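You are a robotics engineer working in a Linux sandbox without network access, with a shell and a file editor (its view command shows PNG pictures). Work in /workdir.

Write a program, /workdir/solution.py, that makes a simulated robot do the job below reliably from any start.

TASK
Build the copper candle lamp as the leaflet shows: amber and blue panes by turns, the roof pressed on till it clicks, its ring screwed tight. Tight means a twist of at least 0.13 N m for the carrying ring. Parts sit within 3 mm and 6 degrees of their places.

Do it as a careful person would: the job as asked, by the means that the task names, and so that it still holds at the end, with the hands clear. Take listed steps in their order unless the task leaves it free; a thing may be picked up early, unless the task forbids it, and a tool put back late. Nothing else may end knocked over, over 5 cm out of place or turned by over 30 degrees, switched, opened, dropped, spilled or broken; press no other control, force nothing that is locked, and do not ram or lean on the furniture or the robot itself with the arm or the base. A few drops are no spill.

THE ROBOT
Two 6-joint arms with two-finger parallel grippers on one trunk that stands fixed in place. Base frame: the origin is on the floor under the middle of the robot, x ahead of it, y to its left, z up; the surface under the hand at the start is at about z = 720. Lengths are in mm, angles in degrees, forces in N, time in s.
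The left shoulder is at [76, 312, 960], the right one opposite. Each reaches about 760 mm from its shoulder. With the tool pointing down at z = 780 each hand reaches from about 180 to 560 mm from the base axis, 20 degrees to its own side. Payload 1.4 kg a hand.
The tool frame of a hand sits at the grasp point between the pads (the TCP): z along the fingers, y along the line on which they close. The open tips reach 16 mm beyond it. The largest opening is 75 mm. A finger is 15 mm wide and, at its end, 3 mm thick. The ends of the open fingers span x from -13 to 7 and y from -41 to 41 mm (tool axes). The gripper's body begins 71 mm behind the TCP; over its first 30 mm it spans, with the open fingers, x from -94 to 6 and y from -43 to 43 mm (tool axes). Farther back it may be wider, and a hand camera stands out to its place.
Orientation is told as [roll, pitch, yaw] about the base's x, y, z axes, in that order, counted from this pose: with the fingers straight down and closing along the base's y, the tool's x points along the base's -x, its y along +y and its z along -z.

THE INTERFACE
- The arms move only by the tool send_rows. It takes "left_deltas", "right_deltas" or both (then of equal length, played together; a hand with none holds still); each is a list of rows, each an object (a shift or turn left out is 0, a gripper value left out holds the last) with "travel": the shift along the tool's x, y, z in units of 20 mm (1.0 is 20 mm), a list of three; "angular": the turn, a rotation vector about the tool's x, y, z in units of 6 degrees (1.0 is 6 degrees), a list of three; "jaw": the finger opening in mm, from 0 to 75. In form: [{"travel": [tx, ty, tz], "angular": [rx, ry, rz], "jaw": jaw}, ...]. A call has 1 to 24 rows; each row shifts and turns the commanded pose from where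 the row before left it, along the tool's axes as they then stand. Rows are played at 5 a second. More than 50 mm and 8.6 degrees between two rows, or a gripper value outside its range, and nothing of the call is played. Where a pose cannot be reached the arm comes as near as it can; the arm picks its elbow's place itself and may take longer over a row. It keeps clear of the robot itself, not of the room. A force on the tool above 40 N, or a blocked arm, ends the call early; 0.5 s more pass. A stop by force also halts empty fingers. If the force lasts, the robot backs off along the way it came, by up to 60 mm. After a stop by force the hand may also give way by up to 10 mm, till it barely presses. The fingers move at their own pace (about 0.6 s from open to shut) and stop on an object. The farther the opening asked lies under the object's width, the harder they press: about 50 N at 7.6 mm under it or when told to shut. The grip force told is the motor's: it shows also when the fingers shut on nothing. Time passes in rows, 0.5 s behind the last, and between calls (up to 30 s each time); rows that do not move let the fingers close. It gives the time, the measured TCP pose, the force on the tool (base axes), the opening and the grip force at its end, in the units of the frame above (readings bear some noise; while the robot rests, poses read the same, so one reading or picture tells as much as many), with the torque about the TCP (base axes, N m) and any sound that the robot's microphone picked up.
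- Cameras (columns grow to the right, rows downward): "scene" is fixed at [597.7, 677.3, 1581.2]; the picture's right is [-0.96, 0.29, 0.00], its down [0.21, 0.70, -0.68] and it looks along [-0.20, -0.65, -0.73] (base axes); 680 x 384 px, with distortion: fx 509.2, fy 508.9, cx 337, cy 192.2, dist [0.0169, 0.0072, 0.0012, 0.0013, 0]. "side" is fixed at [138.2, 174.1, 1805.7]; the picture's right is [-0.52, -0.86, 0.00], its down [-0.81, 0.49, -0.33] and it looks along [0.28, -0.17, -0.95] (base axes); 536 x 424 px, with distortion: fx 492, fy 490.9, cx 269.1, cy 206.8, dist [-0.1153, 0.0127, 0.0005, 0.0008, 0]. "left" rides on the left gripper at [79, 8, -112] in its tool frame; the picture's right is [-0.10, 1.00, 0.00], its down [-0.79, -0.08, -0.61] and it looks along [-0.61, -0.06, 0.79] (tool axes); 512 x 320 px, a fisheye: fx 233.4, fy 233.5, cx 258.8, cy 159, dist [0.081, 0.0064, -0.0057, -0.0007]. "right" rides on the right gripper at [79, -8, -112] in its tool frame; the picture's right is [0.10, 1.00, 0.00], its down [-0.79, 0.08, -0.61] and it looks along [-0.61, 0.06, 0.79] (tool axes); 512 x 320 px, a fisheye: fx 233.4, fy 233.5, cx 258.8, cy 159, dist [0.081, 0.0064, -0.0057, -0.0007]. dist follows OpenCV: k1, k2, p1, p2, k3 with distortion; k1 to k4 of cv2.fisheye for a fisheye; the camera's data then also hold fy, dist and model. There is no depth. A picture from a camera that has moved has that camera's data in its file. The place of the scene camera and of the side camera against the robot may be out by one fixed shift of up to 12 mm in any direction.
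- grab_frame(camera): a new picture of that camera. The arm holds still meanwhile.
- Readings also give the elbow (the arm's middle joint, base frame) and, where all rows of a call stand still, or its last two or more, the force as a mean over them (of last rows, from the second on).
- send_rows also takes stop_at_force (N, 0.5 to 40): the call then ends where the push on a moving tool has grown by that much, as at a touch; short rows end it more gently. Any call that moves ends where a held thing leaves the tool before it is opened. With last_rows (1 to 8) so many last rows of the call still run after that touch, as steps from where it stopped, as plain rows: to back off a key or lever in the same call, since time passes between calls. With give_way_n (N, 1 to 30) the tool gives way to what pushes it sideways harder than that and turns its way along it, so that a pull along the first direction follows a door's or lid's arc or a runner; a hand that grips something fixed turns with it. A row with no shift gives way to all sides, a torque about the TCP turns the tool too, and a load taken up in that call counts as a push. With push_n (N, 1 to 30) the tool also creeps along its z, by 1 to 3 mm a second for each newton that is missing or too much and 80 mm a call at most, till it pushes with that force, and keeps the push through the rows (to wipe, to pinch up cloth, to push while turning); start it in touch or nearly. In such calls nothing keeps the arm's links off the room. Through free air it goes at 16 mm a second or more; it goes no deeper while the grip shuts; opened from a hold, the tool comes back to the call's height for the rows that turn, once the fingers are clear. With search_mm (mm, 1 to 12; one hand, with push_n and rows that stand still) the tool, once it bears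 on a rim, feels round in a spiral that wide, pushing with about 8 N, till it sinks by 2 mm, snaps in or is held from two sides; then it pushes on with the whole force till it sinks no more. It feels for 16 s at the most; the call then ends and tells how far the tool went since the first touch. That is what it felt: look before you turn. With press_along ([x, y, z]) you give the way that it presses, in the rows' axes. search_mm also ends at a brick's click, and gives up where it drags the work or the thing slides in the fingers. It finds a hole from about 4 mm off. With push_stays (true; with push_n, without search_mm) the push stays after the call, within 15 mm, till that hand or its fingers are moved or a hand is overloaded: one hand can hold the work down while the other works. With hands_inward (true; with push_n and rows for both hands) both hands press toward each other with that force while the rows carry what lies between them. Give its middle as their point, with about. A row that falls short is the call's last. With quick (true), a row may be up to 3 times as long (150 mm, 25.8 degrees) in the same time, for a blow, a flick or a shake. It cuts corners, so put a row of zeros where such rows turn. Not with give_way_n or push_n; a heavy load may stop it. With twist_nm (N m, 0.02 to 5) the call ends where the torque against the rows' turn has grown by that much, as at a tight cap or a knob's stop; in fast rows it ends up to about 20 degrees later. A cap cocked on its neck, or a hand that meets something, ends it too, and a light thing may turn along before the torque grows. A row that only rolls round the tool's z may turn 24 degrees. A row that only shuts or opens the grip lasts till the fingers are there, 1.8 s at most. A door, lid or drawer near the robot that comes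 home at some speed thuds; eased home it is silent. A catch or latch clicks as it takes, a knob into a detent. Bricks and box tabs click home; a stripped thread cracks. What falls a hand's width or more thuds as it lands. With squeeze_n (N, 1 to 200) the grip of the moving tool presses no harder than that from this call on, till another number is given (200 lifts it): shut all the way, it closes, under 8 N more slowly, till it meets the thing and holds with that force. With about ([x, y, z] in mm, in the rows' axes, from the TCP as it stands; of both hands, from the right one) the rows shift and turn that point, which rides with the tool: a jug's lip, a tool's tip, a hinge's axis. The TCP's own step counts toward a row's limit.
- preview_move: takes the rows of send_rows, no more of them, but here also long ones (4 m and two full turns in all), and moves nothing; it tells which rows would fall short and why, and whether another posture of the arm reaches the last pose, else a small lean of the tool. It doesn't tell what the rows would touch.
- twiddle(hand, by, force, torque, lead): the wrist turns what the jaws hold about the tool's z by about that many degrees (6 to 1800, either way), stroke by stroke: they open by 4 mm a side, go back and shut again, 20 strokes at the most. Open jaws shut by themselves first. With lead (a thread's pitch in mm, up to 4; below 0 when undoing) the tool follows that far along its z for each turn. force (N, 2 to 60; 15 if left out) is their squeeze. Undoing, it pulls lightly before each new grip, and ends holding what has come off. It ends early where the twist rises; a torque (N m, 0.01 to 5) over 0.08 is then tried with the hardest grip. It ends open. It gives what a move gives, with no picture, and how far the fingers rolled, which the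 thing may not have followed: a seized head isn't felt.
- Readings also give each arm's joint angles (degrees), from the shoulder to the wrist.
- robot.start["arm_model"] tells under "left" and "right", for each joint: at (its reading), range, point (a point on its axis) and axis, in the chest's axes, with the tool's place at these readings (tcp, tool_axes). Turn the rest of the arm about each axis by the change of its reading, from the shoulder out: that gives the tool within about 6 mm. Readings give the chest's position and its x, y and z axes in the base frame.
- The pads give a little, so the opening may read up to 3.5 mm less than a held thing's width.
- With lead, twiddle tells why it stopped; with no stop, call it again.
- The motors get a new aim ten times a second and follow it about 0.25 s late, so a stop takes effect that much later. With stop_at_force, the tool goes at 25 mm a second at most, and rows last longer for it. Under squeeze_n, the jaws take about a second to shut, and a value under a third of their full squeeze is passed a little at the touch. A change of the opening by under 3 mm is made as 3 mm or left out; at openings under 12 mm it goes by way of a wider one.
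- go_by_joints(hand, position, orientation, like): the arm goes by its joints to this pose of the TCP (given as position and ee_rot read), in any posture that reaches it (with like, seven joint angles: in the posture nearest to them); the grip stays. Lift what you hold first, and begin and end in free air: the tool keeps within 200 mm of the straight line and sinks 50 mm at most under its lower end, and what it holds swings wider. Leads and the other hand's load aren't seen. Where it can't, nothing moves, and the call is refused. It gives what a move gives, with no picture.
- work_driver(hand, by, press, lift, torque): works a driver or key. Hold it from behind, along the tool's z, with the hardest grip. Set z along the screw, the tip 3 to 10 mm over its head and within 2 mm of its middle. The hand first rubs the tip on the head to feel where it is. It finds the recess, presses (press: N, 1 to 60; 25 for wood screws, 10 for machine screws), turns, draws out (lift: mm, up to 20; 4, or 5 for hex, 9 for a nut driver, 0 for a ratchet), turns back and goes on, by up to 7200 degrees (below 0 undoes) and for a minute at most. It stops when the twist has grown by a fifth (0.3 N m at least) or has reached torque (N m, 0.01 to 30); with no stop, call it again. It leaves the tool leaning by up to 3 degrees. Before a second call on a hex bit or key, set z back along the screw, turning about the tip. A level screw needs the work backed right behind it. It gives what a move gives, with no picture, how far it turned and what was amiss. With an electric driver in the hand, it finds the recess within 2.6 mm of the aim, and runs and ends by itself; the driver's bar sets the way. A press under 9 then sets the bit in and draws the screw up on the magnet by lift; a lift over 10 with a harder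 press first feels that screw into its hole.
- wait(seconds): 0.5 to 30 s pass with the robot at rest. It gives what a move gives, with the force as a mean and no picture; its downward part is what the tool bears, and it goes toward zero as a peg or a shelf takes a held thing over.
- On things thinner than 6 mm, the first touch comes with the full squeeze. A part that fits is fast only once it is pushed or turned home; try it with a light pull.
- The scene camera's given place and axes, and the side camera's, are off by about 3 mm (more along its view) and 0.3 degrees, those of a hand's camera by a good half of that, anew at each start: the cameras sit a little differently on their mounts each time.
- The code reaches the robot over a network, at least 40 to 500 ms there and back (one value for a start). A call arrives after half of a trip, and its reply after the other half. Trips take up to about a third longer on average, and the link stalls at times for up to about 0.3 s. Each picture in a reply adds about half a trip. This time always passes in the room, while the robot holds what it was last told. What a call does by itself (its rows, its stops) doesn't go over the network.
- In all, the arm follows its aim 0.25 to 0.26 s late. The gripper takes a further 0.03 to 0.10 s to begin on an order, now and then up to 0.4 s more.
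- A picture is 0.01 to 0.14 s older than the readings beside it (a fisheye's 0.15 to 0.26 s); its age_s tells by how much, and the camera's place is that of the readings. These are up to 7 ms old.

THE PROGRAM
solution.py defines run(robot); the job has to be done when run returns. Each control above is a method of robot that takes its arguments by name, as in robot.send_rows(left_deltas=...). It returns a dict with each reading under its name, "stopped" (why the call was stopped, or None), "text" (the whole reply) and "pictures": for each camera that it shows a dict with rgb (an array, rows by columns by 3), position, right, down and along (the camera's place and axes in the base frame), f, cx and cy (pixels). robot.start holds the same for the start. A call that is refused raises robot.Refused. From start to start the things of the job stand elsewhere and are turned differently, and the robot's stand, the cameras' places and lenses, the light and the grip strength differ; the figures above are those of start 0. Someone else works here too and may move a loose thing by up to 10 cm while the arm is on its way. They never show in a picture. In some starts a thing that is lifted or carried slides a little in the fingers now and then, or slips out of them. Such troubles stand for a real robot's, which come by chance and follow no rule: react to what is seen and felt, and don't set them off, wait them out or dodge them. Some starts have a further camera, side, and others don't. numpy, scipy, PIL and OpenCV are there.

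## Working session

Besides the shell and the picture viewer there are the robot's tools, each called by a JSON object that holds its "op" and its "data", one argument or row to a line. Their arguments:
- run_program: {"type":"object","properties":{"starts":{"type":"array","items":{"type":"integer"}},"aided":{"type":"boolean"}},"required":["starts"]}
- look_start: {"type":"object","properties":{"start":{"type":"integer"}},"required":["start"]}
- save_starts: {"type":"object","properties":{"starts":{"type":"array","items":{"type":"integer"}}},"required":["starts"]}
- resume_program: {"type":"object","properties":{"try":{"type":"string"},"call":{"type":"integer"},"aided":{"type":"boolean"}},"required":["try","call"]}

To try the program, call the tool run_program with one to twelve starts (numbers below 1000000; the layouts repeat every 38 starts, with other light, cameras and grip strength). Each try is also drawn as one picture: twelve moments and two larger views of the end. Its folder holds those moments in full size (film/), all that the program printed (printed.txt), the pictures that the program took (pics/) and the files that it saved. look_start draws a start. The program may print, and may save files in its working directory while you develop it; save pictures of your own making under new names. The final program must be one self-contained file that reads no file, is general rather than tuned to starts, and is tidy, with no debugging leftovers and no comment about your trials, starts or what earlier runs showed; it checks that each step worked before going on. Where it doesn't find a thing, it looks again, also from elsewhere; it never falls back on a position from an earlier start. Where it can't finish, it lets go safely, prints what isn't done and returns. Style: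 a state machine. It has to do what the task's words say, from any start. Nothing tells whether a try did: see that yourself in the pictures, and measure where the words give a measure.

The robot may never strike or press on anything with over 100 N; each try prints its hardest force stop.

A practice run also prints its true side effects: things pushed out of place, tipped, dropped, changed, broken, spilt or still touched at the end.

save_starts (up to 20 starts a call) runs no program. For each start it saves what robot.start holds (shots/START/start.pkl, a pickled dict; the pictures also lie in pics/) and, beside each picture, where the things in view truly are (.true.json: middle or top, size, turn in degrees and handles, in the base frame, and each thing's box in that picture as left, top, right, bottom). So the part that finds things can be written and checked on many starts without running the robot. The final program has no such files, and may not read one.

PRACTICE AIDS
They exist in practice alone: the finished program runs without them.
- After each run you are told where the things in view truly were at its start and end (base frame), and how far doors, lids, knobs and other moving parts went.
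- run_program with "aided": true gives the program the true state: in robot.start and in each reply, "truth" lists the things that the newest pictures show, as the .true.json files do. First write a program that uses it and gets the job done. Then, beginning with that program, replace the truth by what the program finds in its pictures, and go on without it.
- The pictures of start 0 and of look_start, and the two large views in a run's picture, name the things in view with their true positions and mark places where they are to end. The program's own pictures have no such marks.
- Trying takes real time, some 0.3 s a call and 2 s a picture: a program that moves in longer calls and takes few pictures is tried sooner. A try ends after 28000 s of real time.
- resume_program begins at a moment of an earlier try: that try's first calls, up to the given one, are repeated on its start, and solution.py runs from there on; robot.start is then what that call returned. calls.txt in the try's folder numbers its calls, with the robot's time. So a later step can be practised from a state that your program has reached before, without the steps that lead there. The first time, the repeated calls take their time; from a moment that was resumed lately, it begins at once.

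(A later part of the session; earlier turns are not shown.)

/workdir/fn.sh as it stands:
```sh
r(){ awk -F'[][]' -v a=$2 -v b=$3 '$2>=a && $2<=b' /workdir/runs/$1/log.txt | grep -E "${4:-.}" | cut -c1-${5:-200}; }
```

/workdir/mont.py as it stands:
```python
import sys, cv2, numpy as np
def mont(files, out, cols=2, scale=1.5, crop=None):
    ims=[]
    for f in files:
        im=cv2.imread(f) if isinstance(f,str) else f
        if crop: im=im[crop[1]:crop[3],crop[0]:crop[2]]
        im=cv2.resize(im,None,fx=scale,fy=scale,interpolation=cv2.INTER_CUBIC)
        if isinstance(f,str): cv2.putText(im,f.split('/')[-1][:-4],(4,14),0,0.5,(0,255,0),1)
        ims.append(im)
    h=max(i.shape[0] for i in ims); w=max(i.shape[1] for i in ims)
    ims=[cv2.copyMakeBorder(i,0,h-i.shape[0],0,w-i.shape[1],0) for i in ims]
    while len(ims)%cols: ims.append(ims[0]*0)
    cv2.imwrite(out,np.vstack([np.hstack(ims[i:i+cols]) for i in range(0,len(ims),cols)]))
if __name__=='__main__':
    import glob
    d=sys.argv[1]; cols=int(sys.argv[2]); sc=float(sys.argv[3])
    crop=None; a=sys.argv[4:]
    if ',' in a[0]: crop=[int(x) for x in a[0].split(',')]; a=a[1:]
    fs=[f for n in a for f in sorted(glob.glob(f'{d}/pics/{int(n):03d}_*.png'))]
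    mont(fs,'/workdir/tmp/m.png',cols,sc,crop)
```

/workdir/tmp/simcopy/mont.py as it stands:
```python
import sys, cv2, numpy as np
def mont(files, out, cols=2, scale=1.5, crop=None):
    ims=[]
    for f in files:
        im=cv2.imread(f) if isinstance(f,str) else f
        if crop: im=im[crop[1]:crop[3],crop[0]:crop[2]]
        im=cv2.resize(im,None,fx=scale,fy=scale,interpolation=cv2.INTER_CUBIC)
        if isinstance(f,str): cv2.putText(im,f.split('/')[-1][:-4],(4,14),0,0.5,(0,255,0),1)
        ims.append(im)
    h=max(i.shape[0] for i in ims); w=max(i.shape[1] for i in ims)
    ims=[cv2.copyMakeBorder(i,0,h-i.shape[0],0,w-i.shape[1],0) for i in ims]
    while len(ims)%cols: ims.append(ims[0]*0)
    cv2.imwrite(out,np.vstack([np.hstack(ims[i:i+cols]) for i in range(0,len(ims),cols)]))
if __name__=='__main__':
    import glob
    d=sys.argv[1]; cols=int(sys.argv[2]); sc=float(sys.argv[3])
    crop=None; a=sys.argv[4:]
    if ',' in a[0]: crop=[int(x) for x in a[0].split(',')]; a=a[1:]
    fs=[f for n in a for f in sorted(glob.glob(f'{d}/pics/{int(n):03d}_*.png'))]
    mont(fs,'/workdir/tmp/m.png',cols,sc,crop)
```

```bash
cd /workdir && . ./fn.sh && r 038_start64 60 300 "." 190 | grep -v "jaws" | head -170
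```

```text
[61]   see frame 0.95/0.68 [516.7 -9.2 720.2 yaw 32.2 tilt 0.2] 
[61]   rel [-0.8 -1.3 136.4 yaw -75.1 tilt 0.2] F [-3.7, -4.0, -2.0] lag [ 1.3 -2.   2.9] true 
[63]   see frame 0.84/0.55 [516.3 -9.3 719.7 yaw 32.4 tilt 0.1] 
[63]   rel [-0.3 0.1 42.4 yaw -75.3 tilt 0.4] F [-3.3, -3.5, -1.4] lag [-0.6 -0.1  2. ] true 
[65]   see frame 0.87/0.48 [516.2 -9.2 719.4 yaw 32.3 tilt 0.1] 
[65]   rel [0.9 0.2 25.4 yaw -75.3 tilt 0.2] F [-0.5, 0.0, 0.9] lag [0.7 0.6 3. ] true 
[66]   press (5,) {'search_mm': 4} [2.0, 1.8, 8.0] None ['the right tool went since the first touch: [-0.1, 0.0, -0.1]']
[67]   see frame 0.90/0.49 [515.2 -8.7 718.5 yaw 32.8 tilt 0.0] 
[67]   rel [1.4 -0.4 13.8 yaw -76.1 tilt 0.6] F [2.0, 1.8, 8.0] lag [0. 0. 0.] true 
[69] STATE choose ['candle'] holder right 0.41 meet=False spot=None t=120
[69] STATE pick ['candle'] candle right 0.96 meet=False spot=None t=120
[72]   see candle 0.63/0.96 [337.4 112.0 720.7 yaw -4.4 tilt 0.1] 
[74]   see candle 0.69/0.95 [334.5 110.3 723.5 yaw 1.3 tilt 0.1] 
[76]   see candle 0.67/0.88 [335.2 112.2 721.0 yaw -0.4 tilt 0.2] 
[78]   see candle 0.66/0.84 [335.7 112.1 720.6 yaw -5.2 tilt 0.2] 
[81]   see held candle 0.82/0.57 ('grip', array([ 3.7, -0.1, 22.8]), 'tilt 0.2') 
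[81] STATE put_in ['candle'] candle right 0.96 meet=False spot=None t=136
[83]   see frame 0.94/0.72 [516.3 -8.9 720.2 yaw 32.7 tilt 0.1] 
[83]   rel [-2.3 1.2 135.7 yaw -90.2 tilt 0.5] F [-3.6, -2.8, -1.2] lag [-1.4 -0.2  2.4] true 
[85]   see frame 0.93/0.71 [516.8 -10.2 720.1 yaw 32.6 tilt 0.2] 
[85]   rel [2.1 2.3 136.2 yaw -90.0 tilt 0.5] F [-3.7, -3.8, -1.2] lag [0.5 1.5 3.3] true 
[87]   see frame 0.90/0.72 [518.9 -8.3 722.5 yaw 32.3 tilt 0.2] 
[87]   rel [-2.3 0.3 132.7 yaw -89.8 tilt 0.2] F [-5.1, -4.3, -1.4] lag [-0.4  1.3  2.2] true 
[89]   see frame 0.86/0.66 [516.4 -9.9 719.9 yaw 32.3 tilt 0.2] 
[89]   rel [2.5 1.6 84.7 yaw -89.8 tilt 0.4] F [-0.5, -1.2, 0.2] lag [-0.9  1.5  3.2] true 
[91]   see frame 0.89/0.65 [516.5 -9.8 720.3 yaw 32.3 tilt 0.2] 
[91]   rel [1.7 1.2 83.1 yaw -89.8 tilt 0.4] F [0.7, 0.9, 0.4] lag [-0.4  2.5  2. ] true 
[93]   see frame 0.88/0.63 [515.7 -9.0 719.7 yaw 32.3 tilt 0.2] 
[93]   rel [1.5 0.2 64.6 yaw -89.9 tilt 0.2] F [-1.3, -1.2, 0.5] lag [0.1 1.8 3. ] true 
[95]   see frame 0.89/0.62 [516.3 -9.2 720.5 yaw 32.3 tilt 0.1] 
[95]   rel [-0.7 0.3 61.5 yaw -89.9 tilt 0.2] F [-1.8, -0.6, -0.7] lag [-0.3  1.1  0.7] true 
[96]   press (5,) {'search_mm': 4} [-4.0, -3.6, 4.6] None ['the right tool went since the first touch: [0.3, 2.0, -0.4]']
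[97]   see frame 0.84/0.63 [514.6 -8.8 718.8 yaw 32.4 tilt 0.4] 
[97]   rel [2.9 0.4 60.6 yaw -90.6 tilt 2.6] F [-4.0, -3.6, 4.6] lag [0. 0. 0.] true 
[99]   see frame 0.86/0.64 [514.3 -7.7 719.1 yaw 32.7 tilt 0.3] 
[99]   rel [2.1 -0.0 60.2 yaw -90.7 tilt 1.0] F [-3.2, -3.0, 1.7] lag [ 0.5  1.2 -1.8] true 
[101]   see frame 0.90/0.64 [514.8 -8.3 719.5 yaw 32.4 tilt 0.2] 
[101]   rel [-1.0 1.7 60.4 yaw -90.4 tilt 0.5] F [-2.5, -2.5, 2.1] lag [-0.9  1.3 -3.2] true 
[103]   see frame 0.89/0.64 [515.2 -8.4 719.4 yaw 32.4 tilt 0.1] 
[103]   rel [-3.4 2.0 60.8 yaw -90.3 tilt 1.0] F [3.1, 3.4, 3.9] lag [-3.5  0.8 -4.5] true 
[105]   see frame 0.89/0.64 [515.8 -9.0 719.9 yaw 32.3 tilt 0.1] 
[105]   rel [-4.4 2.4 60.6 yaw -90.2 tilt 0.9] F [2.7, 2.3, 3.3] lag [-6.  -0.  -5.8] true 
[107]   see frame 0.88/0.64 [516.1 -8.8 720.4 yaw 32.5 tilt 0.1] 
[107]   rel [-4.0 1.3 60.3 yaw -90.5 tilt 1.0] F [-0.4, 0.5, 0.0] lag [-7.6 -0.5 -7.2] true 
[109]   see frame 0.88/0.63 [515.9 -9.1 720.6 yaw 32.5 tilt 0.1] 
[109]   rel [-1.5 0.8 60.5 yaw -90.4 tilt 0.2] F [4.4, 2.8, 0.0] lag [-7.9 -0.5 -8.9] true 
[110]   press (5,) {'search_mm': 4} [2.5, 2.2, 6.6] None ['the right tool went since the first touch: [1.5, 1.9, -0.7]']
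[111]   see frame 0.88/0.64 [514.8 -10.3 718.9 yaw 32.4 tilt 0.5] 
[111]   rel [4.8 0.1 59.9 yaw -91.3 tilt 3.5] F [2.5, 2.2, 6.6] lag [0. 0. 0.] true 
[113]   see frame 0.86/0.64 [515.0 -9.1 719.0 yaw 32.3 tilt 0.1] 
[113]   rel [-1.8 0.5 60.0 yaw -90.9 tilt 0.4] F [-2.9, -2.9, 3.0] lag [-2.4 -0.  -1.9] true 
[115]   see frame 0.87/0.64 [515.0 -8.9 719.4 yaw 32.3 tilt 0.1] 
[115]   rel [-1.3 0.5 60.0 yaw -90.8 tilt 0.4] F [3.3, 2.2, 3.6] lag [-3.1 -0.1 -3.6] true 
[117]   see frame 0.87/0.64 [515.2 -8.6 719.2 yaw 32.4 tilt 0.1] 
[117]   rel [-4.4 0.3 60.3 yaw -90.8 tilt 0.8] F [-3.7, -2.9, 1.3] lag [-5.9 -1.7 -5.4] true 
[119]   see frame 0.88/0.64 [515.5 -8.8 720.1 yaw 32.3 tilt 0.2] 
[119]   rel [-5.4 0.4 60.0 yaw -90.8 tilt 1.6] F [-0.8, -0.8, 0.9] lag [-8.3 -3.3 -6.7] true 
[121]   see frame 0.86/0.64 [515.8 -8.9 720.4 yaw 32.4 tilt 0.2] 
[121]   rel [-5.2 0.6 60.1 yaw -90.8 tilt 1.3] F [1.1, 0.6, 1.2] lag [-10.5  -4.4  -8.4] true 
[123]   see frame 0.87/0.64 [515.8 -8.7 720.3 yaw 32.2 tilt 0.2] 
[123]   rel [-3.6 0.6 61.8 yaw -90.6 tilt 0.7] F [1.8, 0.3, 0.0] lag [-11.9  -4.8  -9.1] true 
[124]   STOP stopped in row 2 (right hand): it sank and bears again, or is held from two sides; the commanded pose is now the measured one
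[124]   press (5,) {'search_mm': 4} [-0.8, 0.0, 2.2] None ['the right tool went since the first touch: [-12.2, 0.4, -32.3]']
[125]   see frame 0.90/0.53 [516.2 -9.6 719.4 yaw 32.3 tilt 0.1] 
[125]   rel [-10.4 8.3 27.8 yaw -90.6 tilt 0.2] F [-0.8, 0.0, 2.2] lag [0. 0. 0.] true 
[127] STATE choose ['amber pane 1'] candle right 0.96 meet=False spot=None t=221
[127] STATE slide_frame ['amber pane 1'] frame right 0.40 meet=False spot=[374.0 56.0 720.0 yaw 52.2 tilt 0.0] t=221
[130]   see frame 0.88/0.65 [515.9 -9.7 721.5 yaw 32.2 tilt 0.2] 
[132]   see frame 0.85/0.59 [515.4 -9.3 720.6 yaw 32.1 tilt 0.4] 
[134]   see frame 0.77/0.60 [515.2 -9.2 720.4 yaw 31.7 tilt 0.5] 
[139]   see frame 0.91/0.56 [381.3 52.5 724.2 yaw 52.2 tilt 0.2] 
[139] STATE choose ['amber pane 1'] frame right 0.40 meet=False spot=[374.0 56.0 720.0 yaw 52.2 tilt 0.0] t=240
[139] STATE pick ['amber pane 1'] amber pane 3 left 0.39 meet=False spot=None t=240
[143]   see amber pane 3 0.62/0.82 [485.9 257.1 727.1 yaw 157.6 tilt 0.5] 
[145]   see amber pane 3 0.61/0.83 [486.1 255.8 726.5 yaw 157.2 tilt 1.0] 
[147]   see amber pane 3 0.60/0.83 [487.0 255.6 725.7 yaw 157.6 tilt 0.9] 
[150]   see held amber pane 3 0.94/0.83 ('grip', array([ 7. , -1.5, 44.4]), 'tilt 0.9') 
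[150] STATE put_in ['amber pane 1'] amber pane 3 left 0.39 meet=False spot=None t=259
[152]   see held amber pane 3 0.91/0.83 ('grip', array([ 7. , -1.5, 44.4]), 'tilt 0.3') 
[152]   see frame 0.85/0.53 [384.0 48.6 720.8 yaw 52.6 tilt 0.2] 
[152]   rel [-0.4 59.9 139.8 yaw 89.3 tilt 0.2] F [-0.3, 0.2, 1.4] lag [-2.1 -0.2  2.3] true 
[154]   see held amber pane 3 0.85/0.83 ('grip', array([ 7. , -1.5, 44.4]), 'tilt 0.3') 
[154]   see frame 0.86/0.53 [384.2 48.8 720.1 yaw 52.5 tilt 0.2] 
[154]   rel [-1.5 55.8 125.9 yaw 89.6 tilt 0.2] F [-0.9, -0.2, 0.2] lag [-2.3  0.7  2.6] true 
[156]   see held amber pane 3 0.95/0.83 ('grip', array([ 7. , -1.5, 44.4]), 'tilt 0.1') 
[156]   see frame 0.85/0.58 [383.6 47.6 720.5 yaw 52.4 tilt 0.2] 
[156]   rel [0.9 52.6 124.6 yaw 90.2 tilt 0.2] F [-2.2, 2.0, -0.4] lag [-1.  -0.4  1.6] true 
[158]   see held amber pane 3 0.90/0.83 ('grip', array([ 7.1, -1.5, 44.4]), 'tilt 0.1') 
[158]   see frame 0.87/0.58 [383.6 48.2 720.4 yaw 52.4 tilt 0.2] 
[158]   rel [0.4 53.3 124.5 yaw 90.3 tilt 0.1] F [1.2, -1.1, 0.1] lag [-0.9  0.2  1.3] true 
[160]   see held amber pane 3 0.86/0.83 ('grip', array([ 7. , -1.5, 44.4]), 'tilt 0.3') 
[160]   see frame 0.84/0.57 [384.0 47.8 720.3 yaw 52.4 tilt 0.2] 
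[160]   rel [-0.3 54.8 115.0 yaw 90.1 tilt 0.2] F [0.2, -0.3, -0.4] lag [-1.9  0.3  2.5] true 
[162]   see held amber pane 3 0.80/0.82 ('grip', array([ 7. , -1.5, 44.4]), 'tilt 0.3') 
[162]   see frame 0.88/0.57 [383.7 47.5 720.1 yaw 52.5 tilt 0.2] 
[162]   rel [0.2 54.6 105.5 yaw 90.1 tilt 0.2] F [0.4, 0.9, 1.5] lag [-1.8  0.2  3.2] true 
[167] STATE choose ['amber pane 1'] amber pane 3 left 0.39 meet=False spot=None t=278
[167] STATE pick ['amber pane 1'] amber pane 2 left 0.40 meet=False spot=None t=278
[170]   see amber pane 2 0.91/0.46 [498.6 154.8 726.2 yaw 157.2 tilt 0.5] 
[172]   see amber pane 2 0.88/0.41 [499.5 156.0 726.1 yaw 157.1 tilt 0.7] 
[174]   see amber pane 2 0.89/0.42 [499.7 156.2 726.0 yaw 157.4 tilt 0.8] 
[176]   see amber pane 2 0.87/0.38 [500.3 156.4 725.6 yaw 157.5 tilt 0.7] 
[178]   see amber pane 2 0.86/0.39 [499.9 156.0 725.7 yaw 157.2 tilt 0.9] 
[181]   see held amber pane 2 0.93/0.85 ('grip', array([20. , -1.2, 42.3]), 'tilt 1.1') 
[181] STATE put_in ['amber pane 1'] amber pane 2 left 0.40 meet=False spot=None t=294
[183]   see held amber pane 2 0.72/0.88 ('grip', array([19.2, -0.9, 42.5]), 'tilt 0.4') 
[183]   see frame 0.92/0.19 [384.9 47.9 720.1 yaw 52.4 tilt 0.0] 
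[183]   rel [-46.1 -26.9 136.1 yaw 30.6 tilt 0.4] F [-3.6, 1.7, -0.4] lag [0.6 1.4 1.8] true 
[185]   see held amber pane 2 0.74/0.88 ('grip', array([19.2, -1. , 42.5]), 'tilt 0.0') 
[185]   see frame 0.91/0.18 [384.7 47.9 720.2 yaw 52.6 tilt 0.1] 
[185]   rel [-46.1 -25.2 126.3 yaw 30.4 tilt 0.1] F [1.1, -0.1, 1.2] lag [-1.2  1.3  3.8] true 
[187]   see held amber pane 2 0.74/0.88 ('grip', array([19.2, -0.9, 42.5]), 'tilt 0.1') 
[187]   see frame 0.92/0.19 [385.2 47.4 720.0 yaw 52.5 tilt 0.1] 
[187]   rel [-46.0 -25.9 125.5 yaw 30.4 tilt 0.2] F [-2.7, 2.0, -0.8] lag [-1.2  1.3  2.7] true 
[189]   see held amber pane 2 0.63/0.89 ('grip', array([19.2, -0.9, 42.5]), 'tilt 0.3') 
[189]   see frame 0.93/0.24 [385.2 47.8 720.6 yaw 52.6 tilt 0.1] 
[189]   rel [-46.0 -26.5 111.8 yaw 29.9 tilt 0.4] F [-0.5, 0.3, -1.5] lag [-0.4  1.   1.5] true 
[191]   see held amber pane 2 0.58/0.88 ('grip', array([19.2, -0.8, 42.5]), 'tilt 0.3') 
[191]   see frame 0.88/0.26 [385.4 47.8 720.0 yaw 52.4 tilt 0.1] 
[191]   rel [-45.9 -25.9 107.0 yaw 30.2 tilt 0.3] F [0.4, 0.1, 0.5] lag [-0.7  1.3  3.1] true 
[196] STATE choose ['amber pane 1'] amber pane 2 left 0.40 meet=False spot=None t=313
[196] STATE pick ['amber pane 1'] amber pane 1 left 0.40 meet=False spot=None t=313
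[199]   see amber pane 1 0.89/0.46 [578.0 216.7 726.3 yaw 157.4 tilt 0.4] 
[201]   see amber pane 1 0.85/0.41 [579.0 217.9 725.3 yaw 157.1 tilt 0.4] 
[203]   see amber pane 1 0.89/0.42 [579.5 217.6 725.4 yaw 157.2 tilt 0.6] 
[205]   see amber pane 1 0.87/0.35 [579.3 217.8 725.0 yaw 157.3 tilt 0.7] 
[207]   see amber pane 1 0.83/0.36 [578.9 217.4 725.1 yaw 158.7 tilt 0.6] 
[209]   see amber pane 1 0.89/0.35 [579.3 217.6 725.2 yaw 157.6 tilt 0.8] 
[211]   STOP stopped in row 6 (left hand): the held thing left the tool; the commanded pose is now the measured one
[211] Setback: the amber pane 1 has slipped out of the fingers
[211] STATE recover ['amber pane 1'] amber pane 1 left 0.40 meet=False spot=None t=330
[221] cand amber pane 1 3 [(0.3, 0.3, 503, 153, 1), (0.12, 0.43, 533, 154, 133), (0.1, 0.18, 584, 215, 1)]
[221] STATE choose ['amber pane 1'] amber pane 1 left 0.40 meet=False spot=None t=347
[221] STATE pick ['amber pane 1'] amber pane 1 left 0.40 meet=False spot=None t=347
[224]   see amber pane 1 0.01/0.46 [499.9 154.6 727.0 yaw 157.9 tilt 0.6] 
[224] Setback: the amber pane 1 is not where it was
[224] STATE recover ['amber pane 1'] amber pane 1 left 0.40 meet=False spot=None t=353
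[235] cand rack 3 [(0.43, 0.85, 519, 196, 0), (0.31, 0.71, 561, 177, 0), (0.24, 0.81, 487, 117, 0)]
[241] cand amber pane 1 3 [(0.74, 0.93, 669, 180, 71), (0.22, 0.24, 587, 215, 0), (0.21, 0.51, 669, 180, 90)]
[241] STATE choose ['amber pane 1'] amber pane 1 left 0.40 meet=False spot=None t=382
[241] STATE pick ['amber pane 1'] amber pane 1 left 0.29 meet=True spot=None t=382
[244]   see amber pane 1 0.00/0.00 [669.9 180.5 720.6 yaw -19.4 tilt 71.8] 
[244] Setback: the amber pane 1 is not where it was
[244] STATE recover ['amber pane 1'] amber pane 1 left 0.29 meet=True spot=None t=389
[254] cand amber pane 1 3 [(0.8, 0.91, 583, 215, 107), (0.23, 0.58, 668, 183, 89), (0.15, 0.38, 686, 169, 89)]
[254] STATE choose ['amber pane 1'] amber pane 1 left 0.29 meet=True spot=None t=402
[254] STATE pick ['amber pane 1'] amber pane 1 left 0.05 meet=True spot=None t=402
[257]   see amber pane 1 0.00/0.00 [583.9 215.2 748.8 yaw 157.2 tilt 107.6] 
[257] Setback: the amber pane 1 is not where it was
[257] STATE recover ['amber pane 1'] amber pane 1 left 0.05 meet=True spot=None t=409
[267] cand amber pane 1 3 [(0.75, 0.89, 583, 215, 107), (0.2, 0.58, 668, 183, 89), (0.15, 0.4, 687, 168, 89)]
[267] STATE choose ['amber pane 1'] amber pane 1 left 0.05 meet=True spot=None t=422
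[267] STATE pick ['amber pane 1'] amber pane 1 left 0.05 meet=True spot=None t=422
[270]   see amber pane 1 0.00/0.00 [583.9 215.1 750.1 yaw 157.1 tilt 107.6] 
[270] Setback: the amber pane 1 is not where it was
[270] STATE recover ['amber pane 1'] amber pane 1 left 0.05 meet=True spot=None t=429
[280] cand amber pane 1 3 [(0.77, 0.92, 670, 179, 72), (0.19, 0.56, 667, 184, 89), (0.14, 0.36, 685, 169, 89)]
[280] STATE choose ['amber pane 1'] amber pane 1 left 0.05 meet=True spot=None t=442
[280] STATE pick ['amber pane 1'] amber pane 1 left 0.04 meet=True spot=None t=442
[283]   see amber pane 1 0.00/0.00 [670.0 179.1 719.1 yaw 155.8 tilt 72.5] 
[283] Setback: the amber pane 1 is not where it was
[283] STATE recover ['amber pane 1'] amber pane 1 left 0.04 meet=True spot=None t=448
[293] cand amber pane 1 3 [(0.8, 0.91, 670, 180, 72), (0.23, 0.55, 668, 183, 90), (0.15, 0.37, 686, 170, 89)]
[293] STATE choose ['amber pane 1'] amber pane 1 left 0.04 meet=True spot=None t=462
[293] STATE pick ['amber pane 1'] amber pane 1 left 0.05 meet=True spot=None t=462
[296]   see amber pane 1 0.00/0.00 [670.3 180.5 719.4 yaw -23.8 tilt 72.4] 
[296] Setback: the amber pane 1 is not where it was
[296] STATE withdraw ['amber pane 1'] amber pane 1 left 0.05 meet=True spot=None t=468
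[300] STATE report ['amber pane 1'] amber pane 1 left 0.05 meet=True spot=None t=475
[300] Not done: the amber pane 1 is not put in; the blue pane 1 is not put in; the blue pane 2 is not put in; the blue pane 3 is not put in; the roof is not put in; the ring is not put in; t
```

View /workdir/runs/038_start64/film.png

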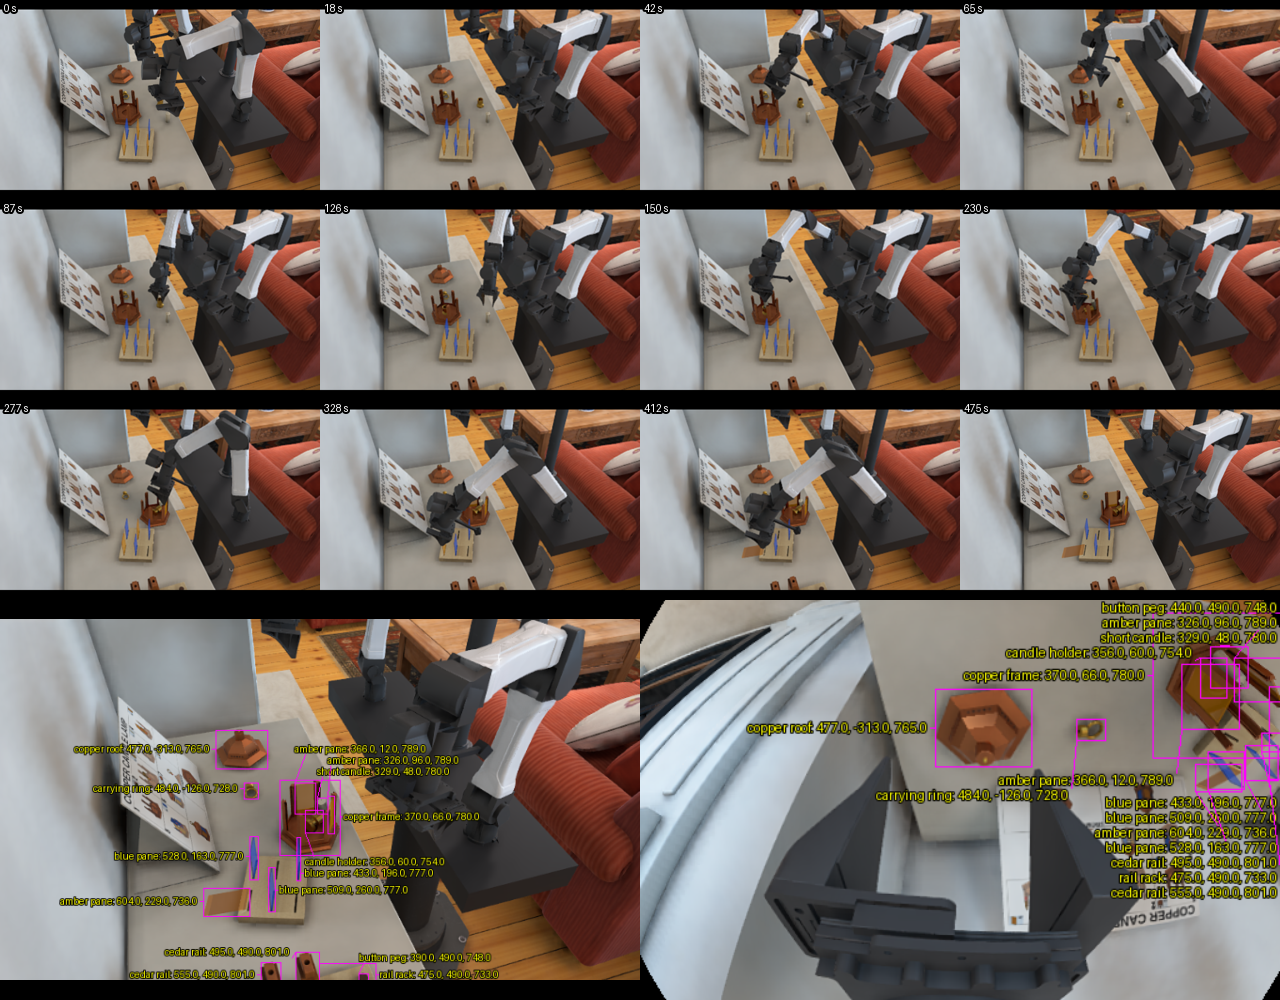

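```bash
cd /workdir && cat tiles.py pic.py && python3 tiles.py 038_start64 4 81 89 95 97 105 111 123 125 && cp tmp/m.png tmp/m1.png && python3 tiles.py 038_start64 4 224 241 244 254 257 270 283 296 && cp tmp/m.png tmp/m2.png
```

```text
"""tiles.py RUN cols n1 n2 ... (call numbers; a-b ranges) [name filter] -> tmp/m.png"""
import sys,pickle,cv2,numpy as np,glob
run=sorted(glob.glob('/workdir/runs/'+sys.argv[1]+'*'))[0]; cols=int(sys.argv[2]); want=set(); flt=''
for a in sys.argv[3:]:
    if not a[0].isdigit(): flt=a
    elif '-' in a: x,y=a.split('-'); want|=set(range(int(x),int(y)+1))
    else: want.add(int(a))
T=[cv2.imdecode(b,1) for n,t,b in pickle.load(open(run+'/tiles.pkl','rb')) if n in want and flt in t]
H=max(t.shape[0] for t in T); W=max(t.shape[1] for t in T); M=np.zeros((H*((len(T)+cols-1)//cols),W*min(cols,len(T)),3),np.uint8)
for i,t in enumerate(T): M[i//cols*H:][:t.shape[0],i%cols*W:][:,:t.shape[1]]=t
cv2.imwrite('/workdir/tmp/m.png',M); print(M.shape)
"""pic.py RUN cols scale [x0,y0,x1,y1] calls... -> tmp/m.png (raw pictures by call number)"""
import sys,pickle,glob,cv2,numpy as np
from mont import mont
run=sorted(glob.glob('/workdir/runs/'+sys.argv[1]+'*'))[0]; a=sys.argv[4:]; crop=None
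if ',' in a[0]: crop=[int(x) for x in a[0].split(',')]; a=a[1:]
log=pickle.load(open(run+'/log.pkl','rb')); first=0
try: first=int(open(run+'/first.txt').read())
except Exception: pass
ims=[]
for n in a:
    n=str(next(i for i in range(int(n),int(n)+99) if log[i-first][0]=='grab_frame')); name,k,o=log[int(n)-first]; im=o['pictures'][k['camera']]['rgb'][...,::-1].copy()
    if crop: im=im[crop[1]:crop[3],crop[0]:crop[2]].copy()
    cv2.putText(im,n,(2,10),0,.35,(0,255,0),1); ims.append(im)
mont(ims,'/workdir/tmp/m.png',int(sys.argv[2]),float(sys.argv[3]))
(660, 1320, 3)
(660, 1320, 3)
```

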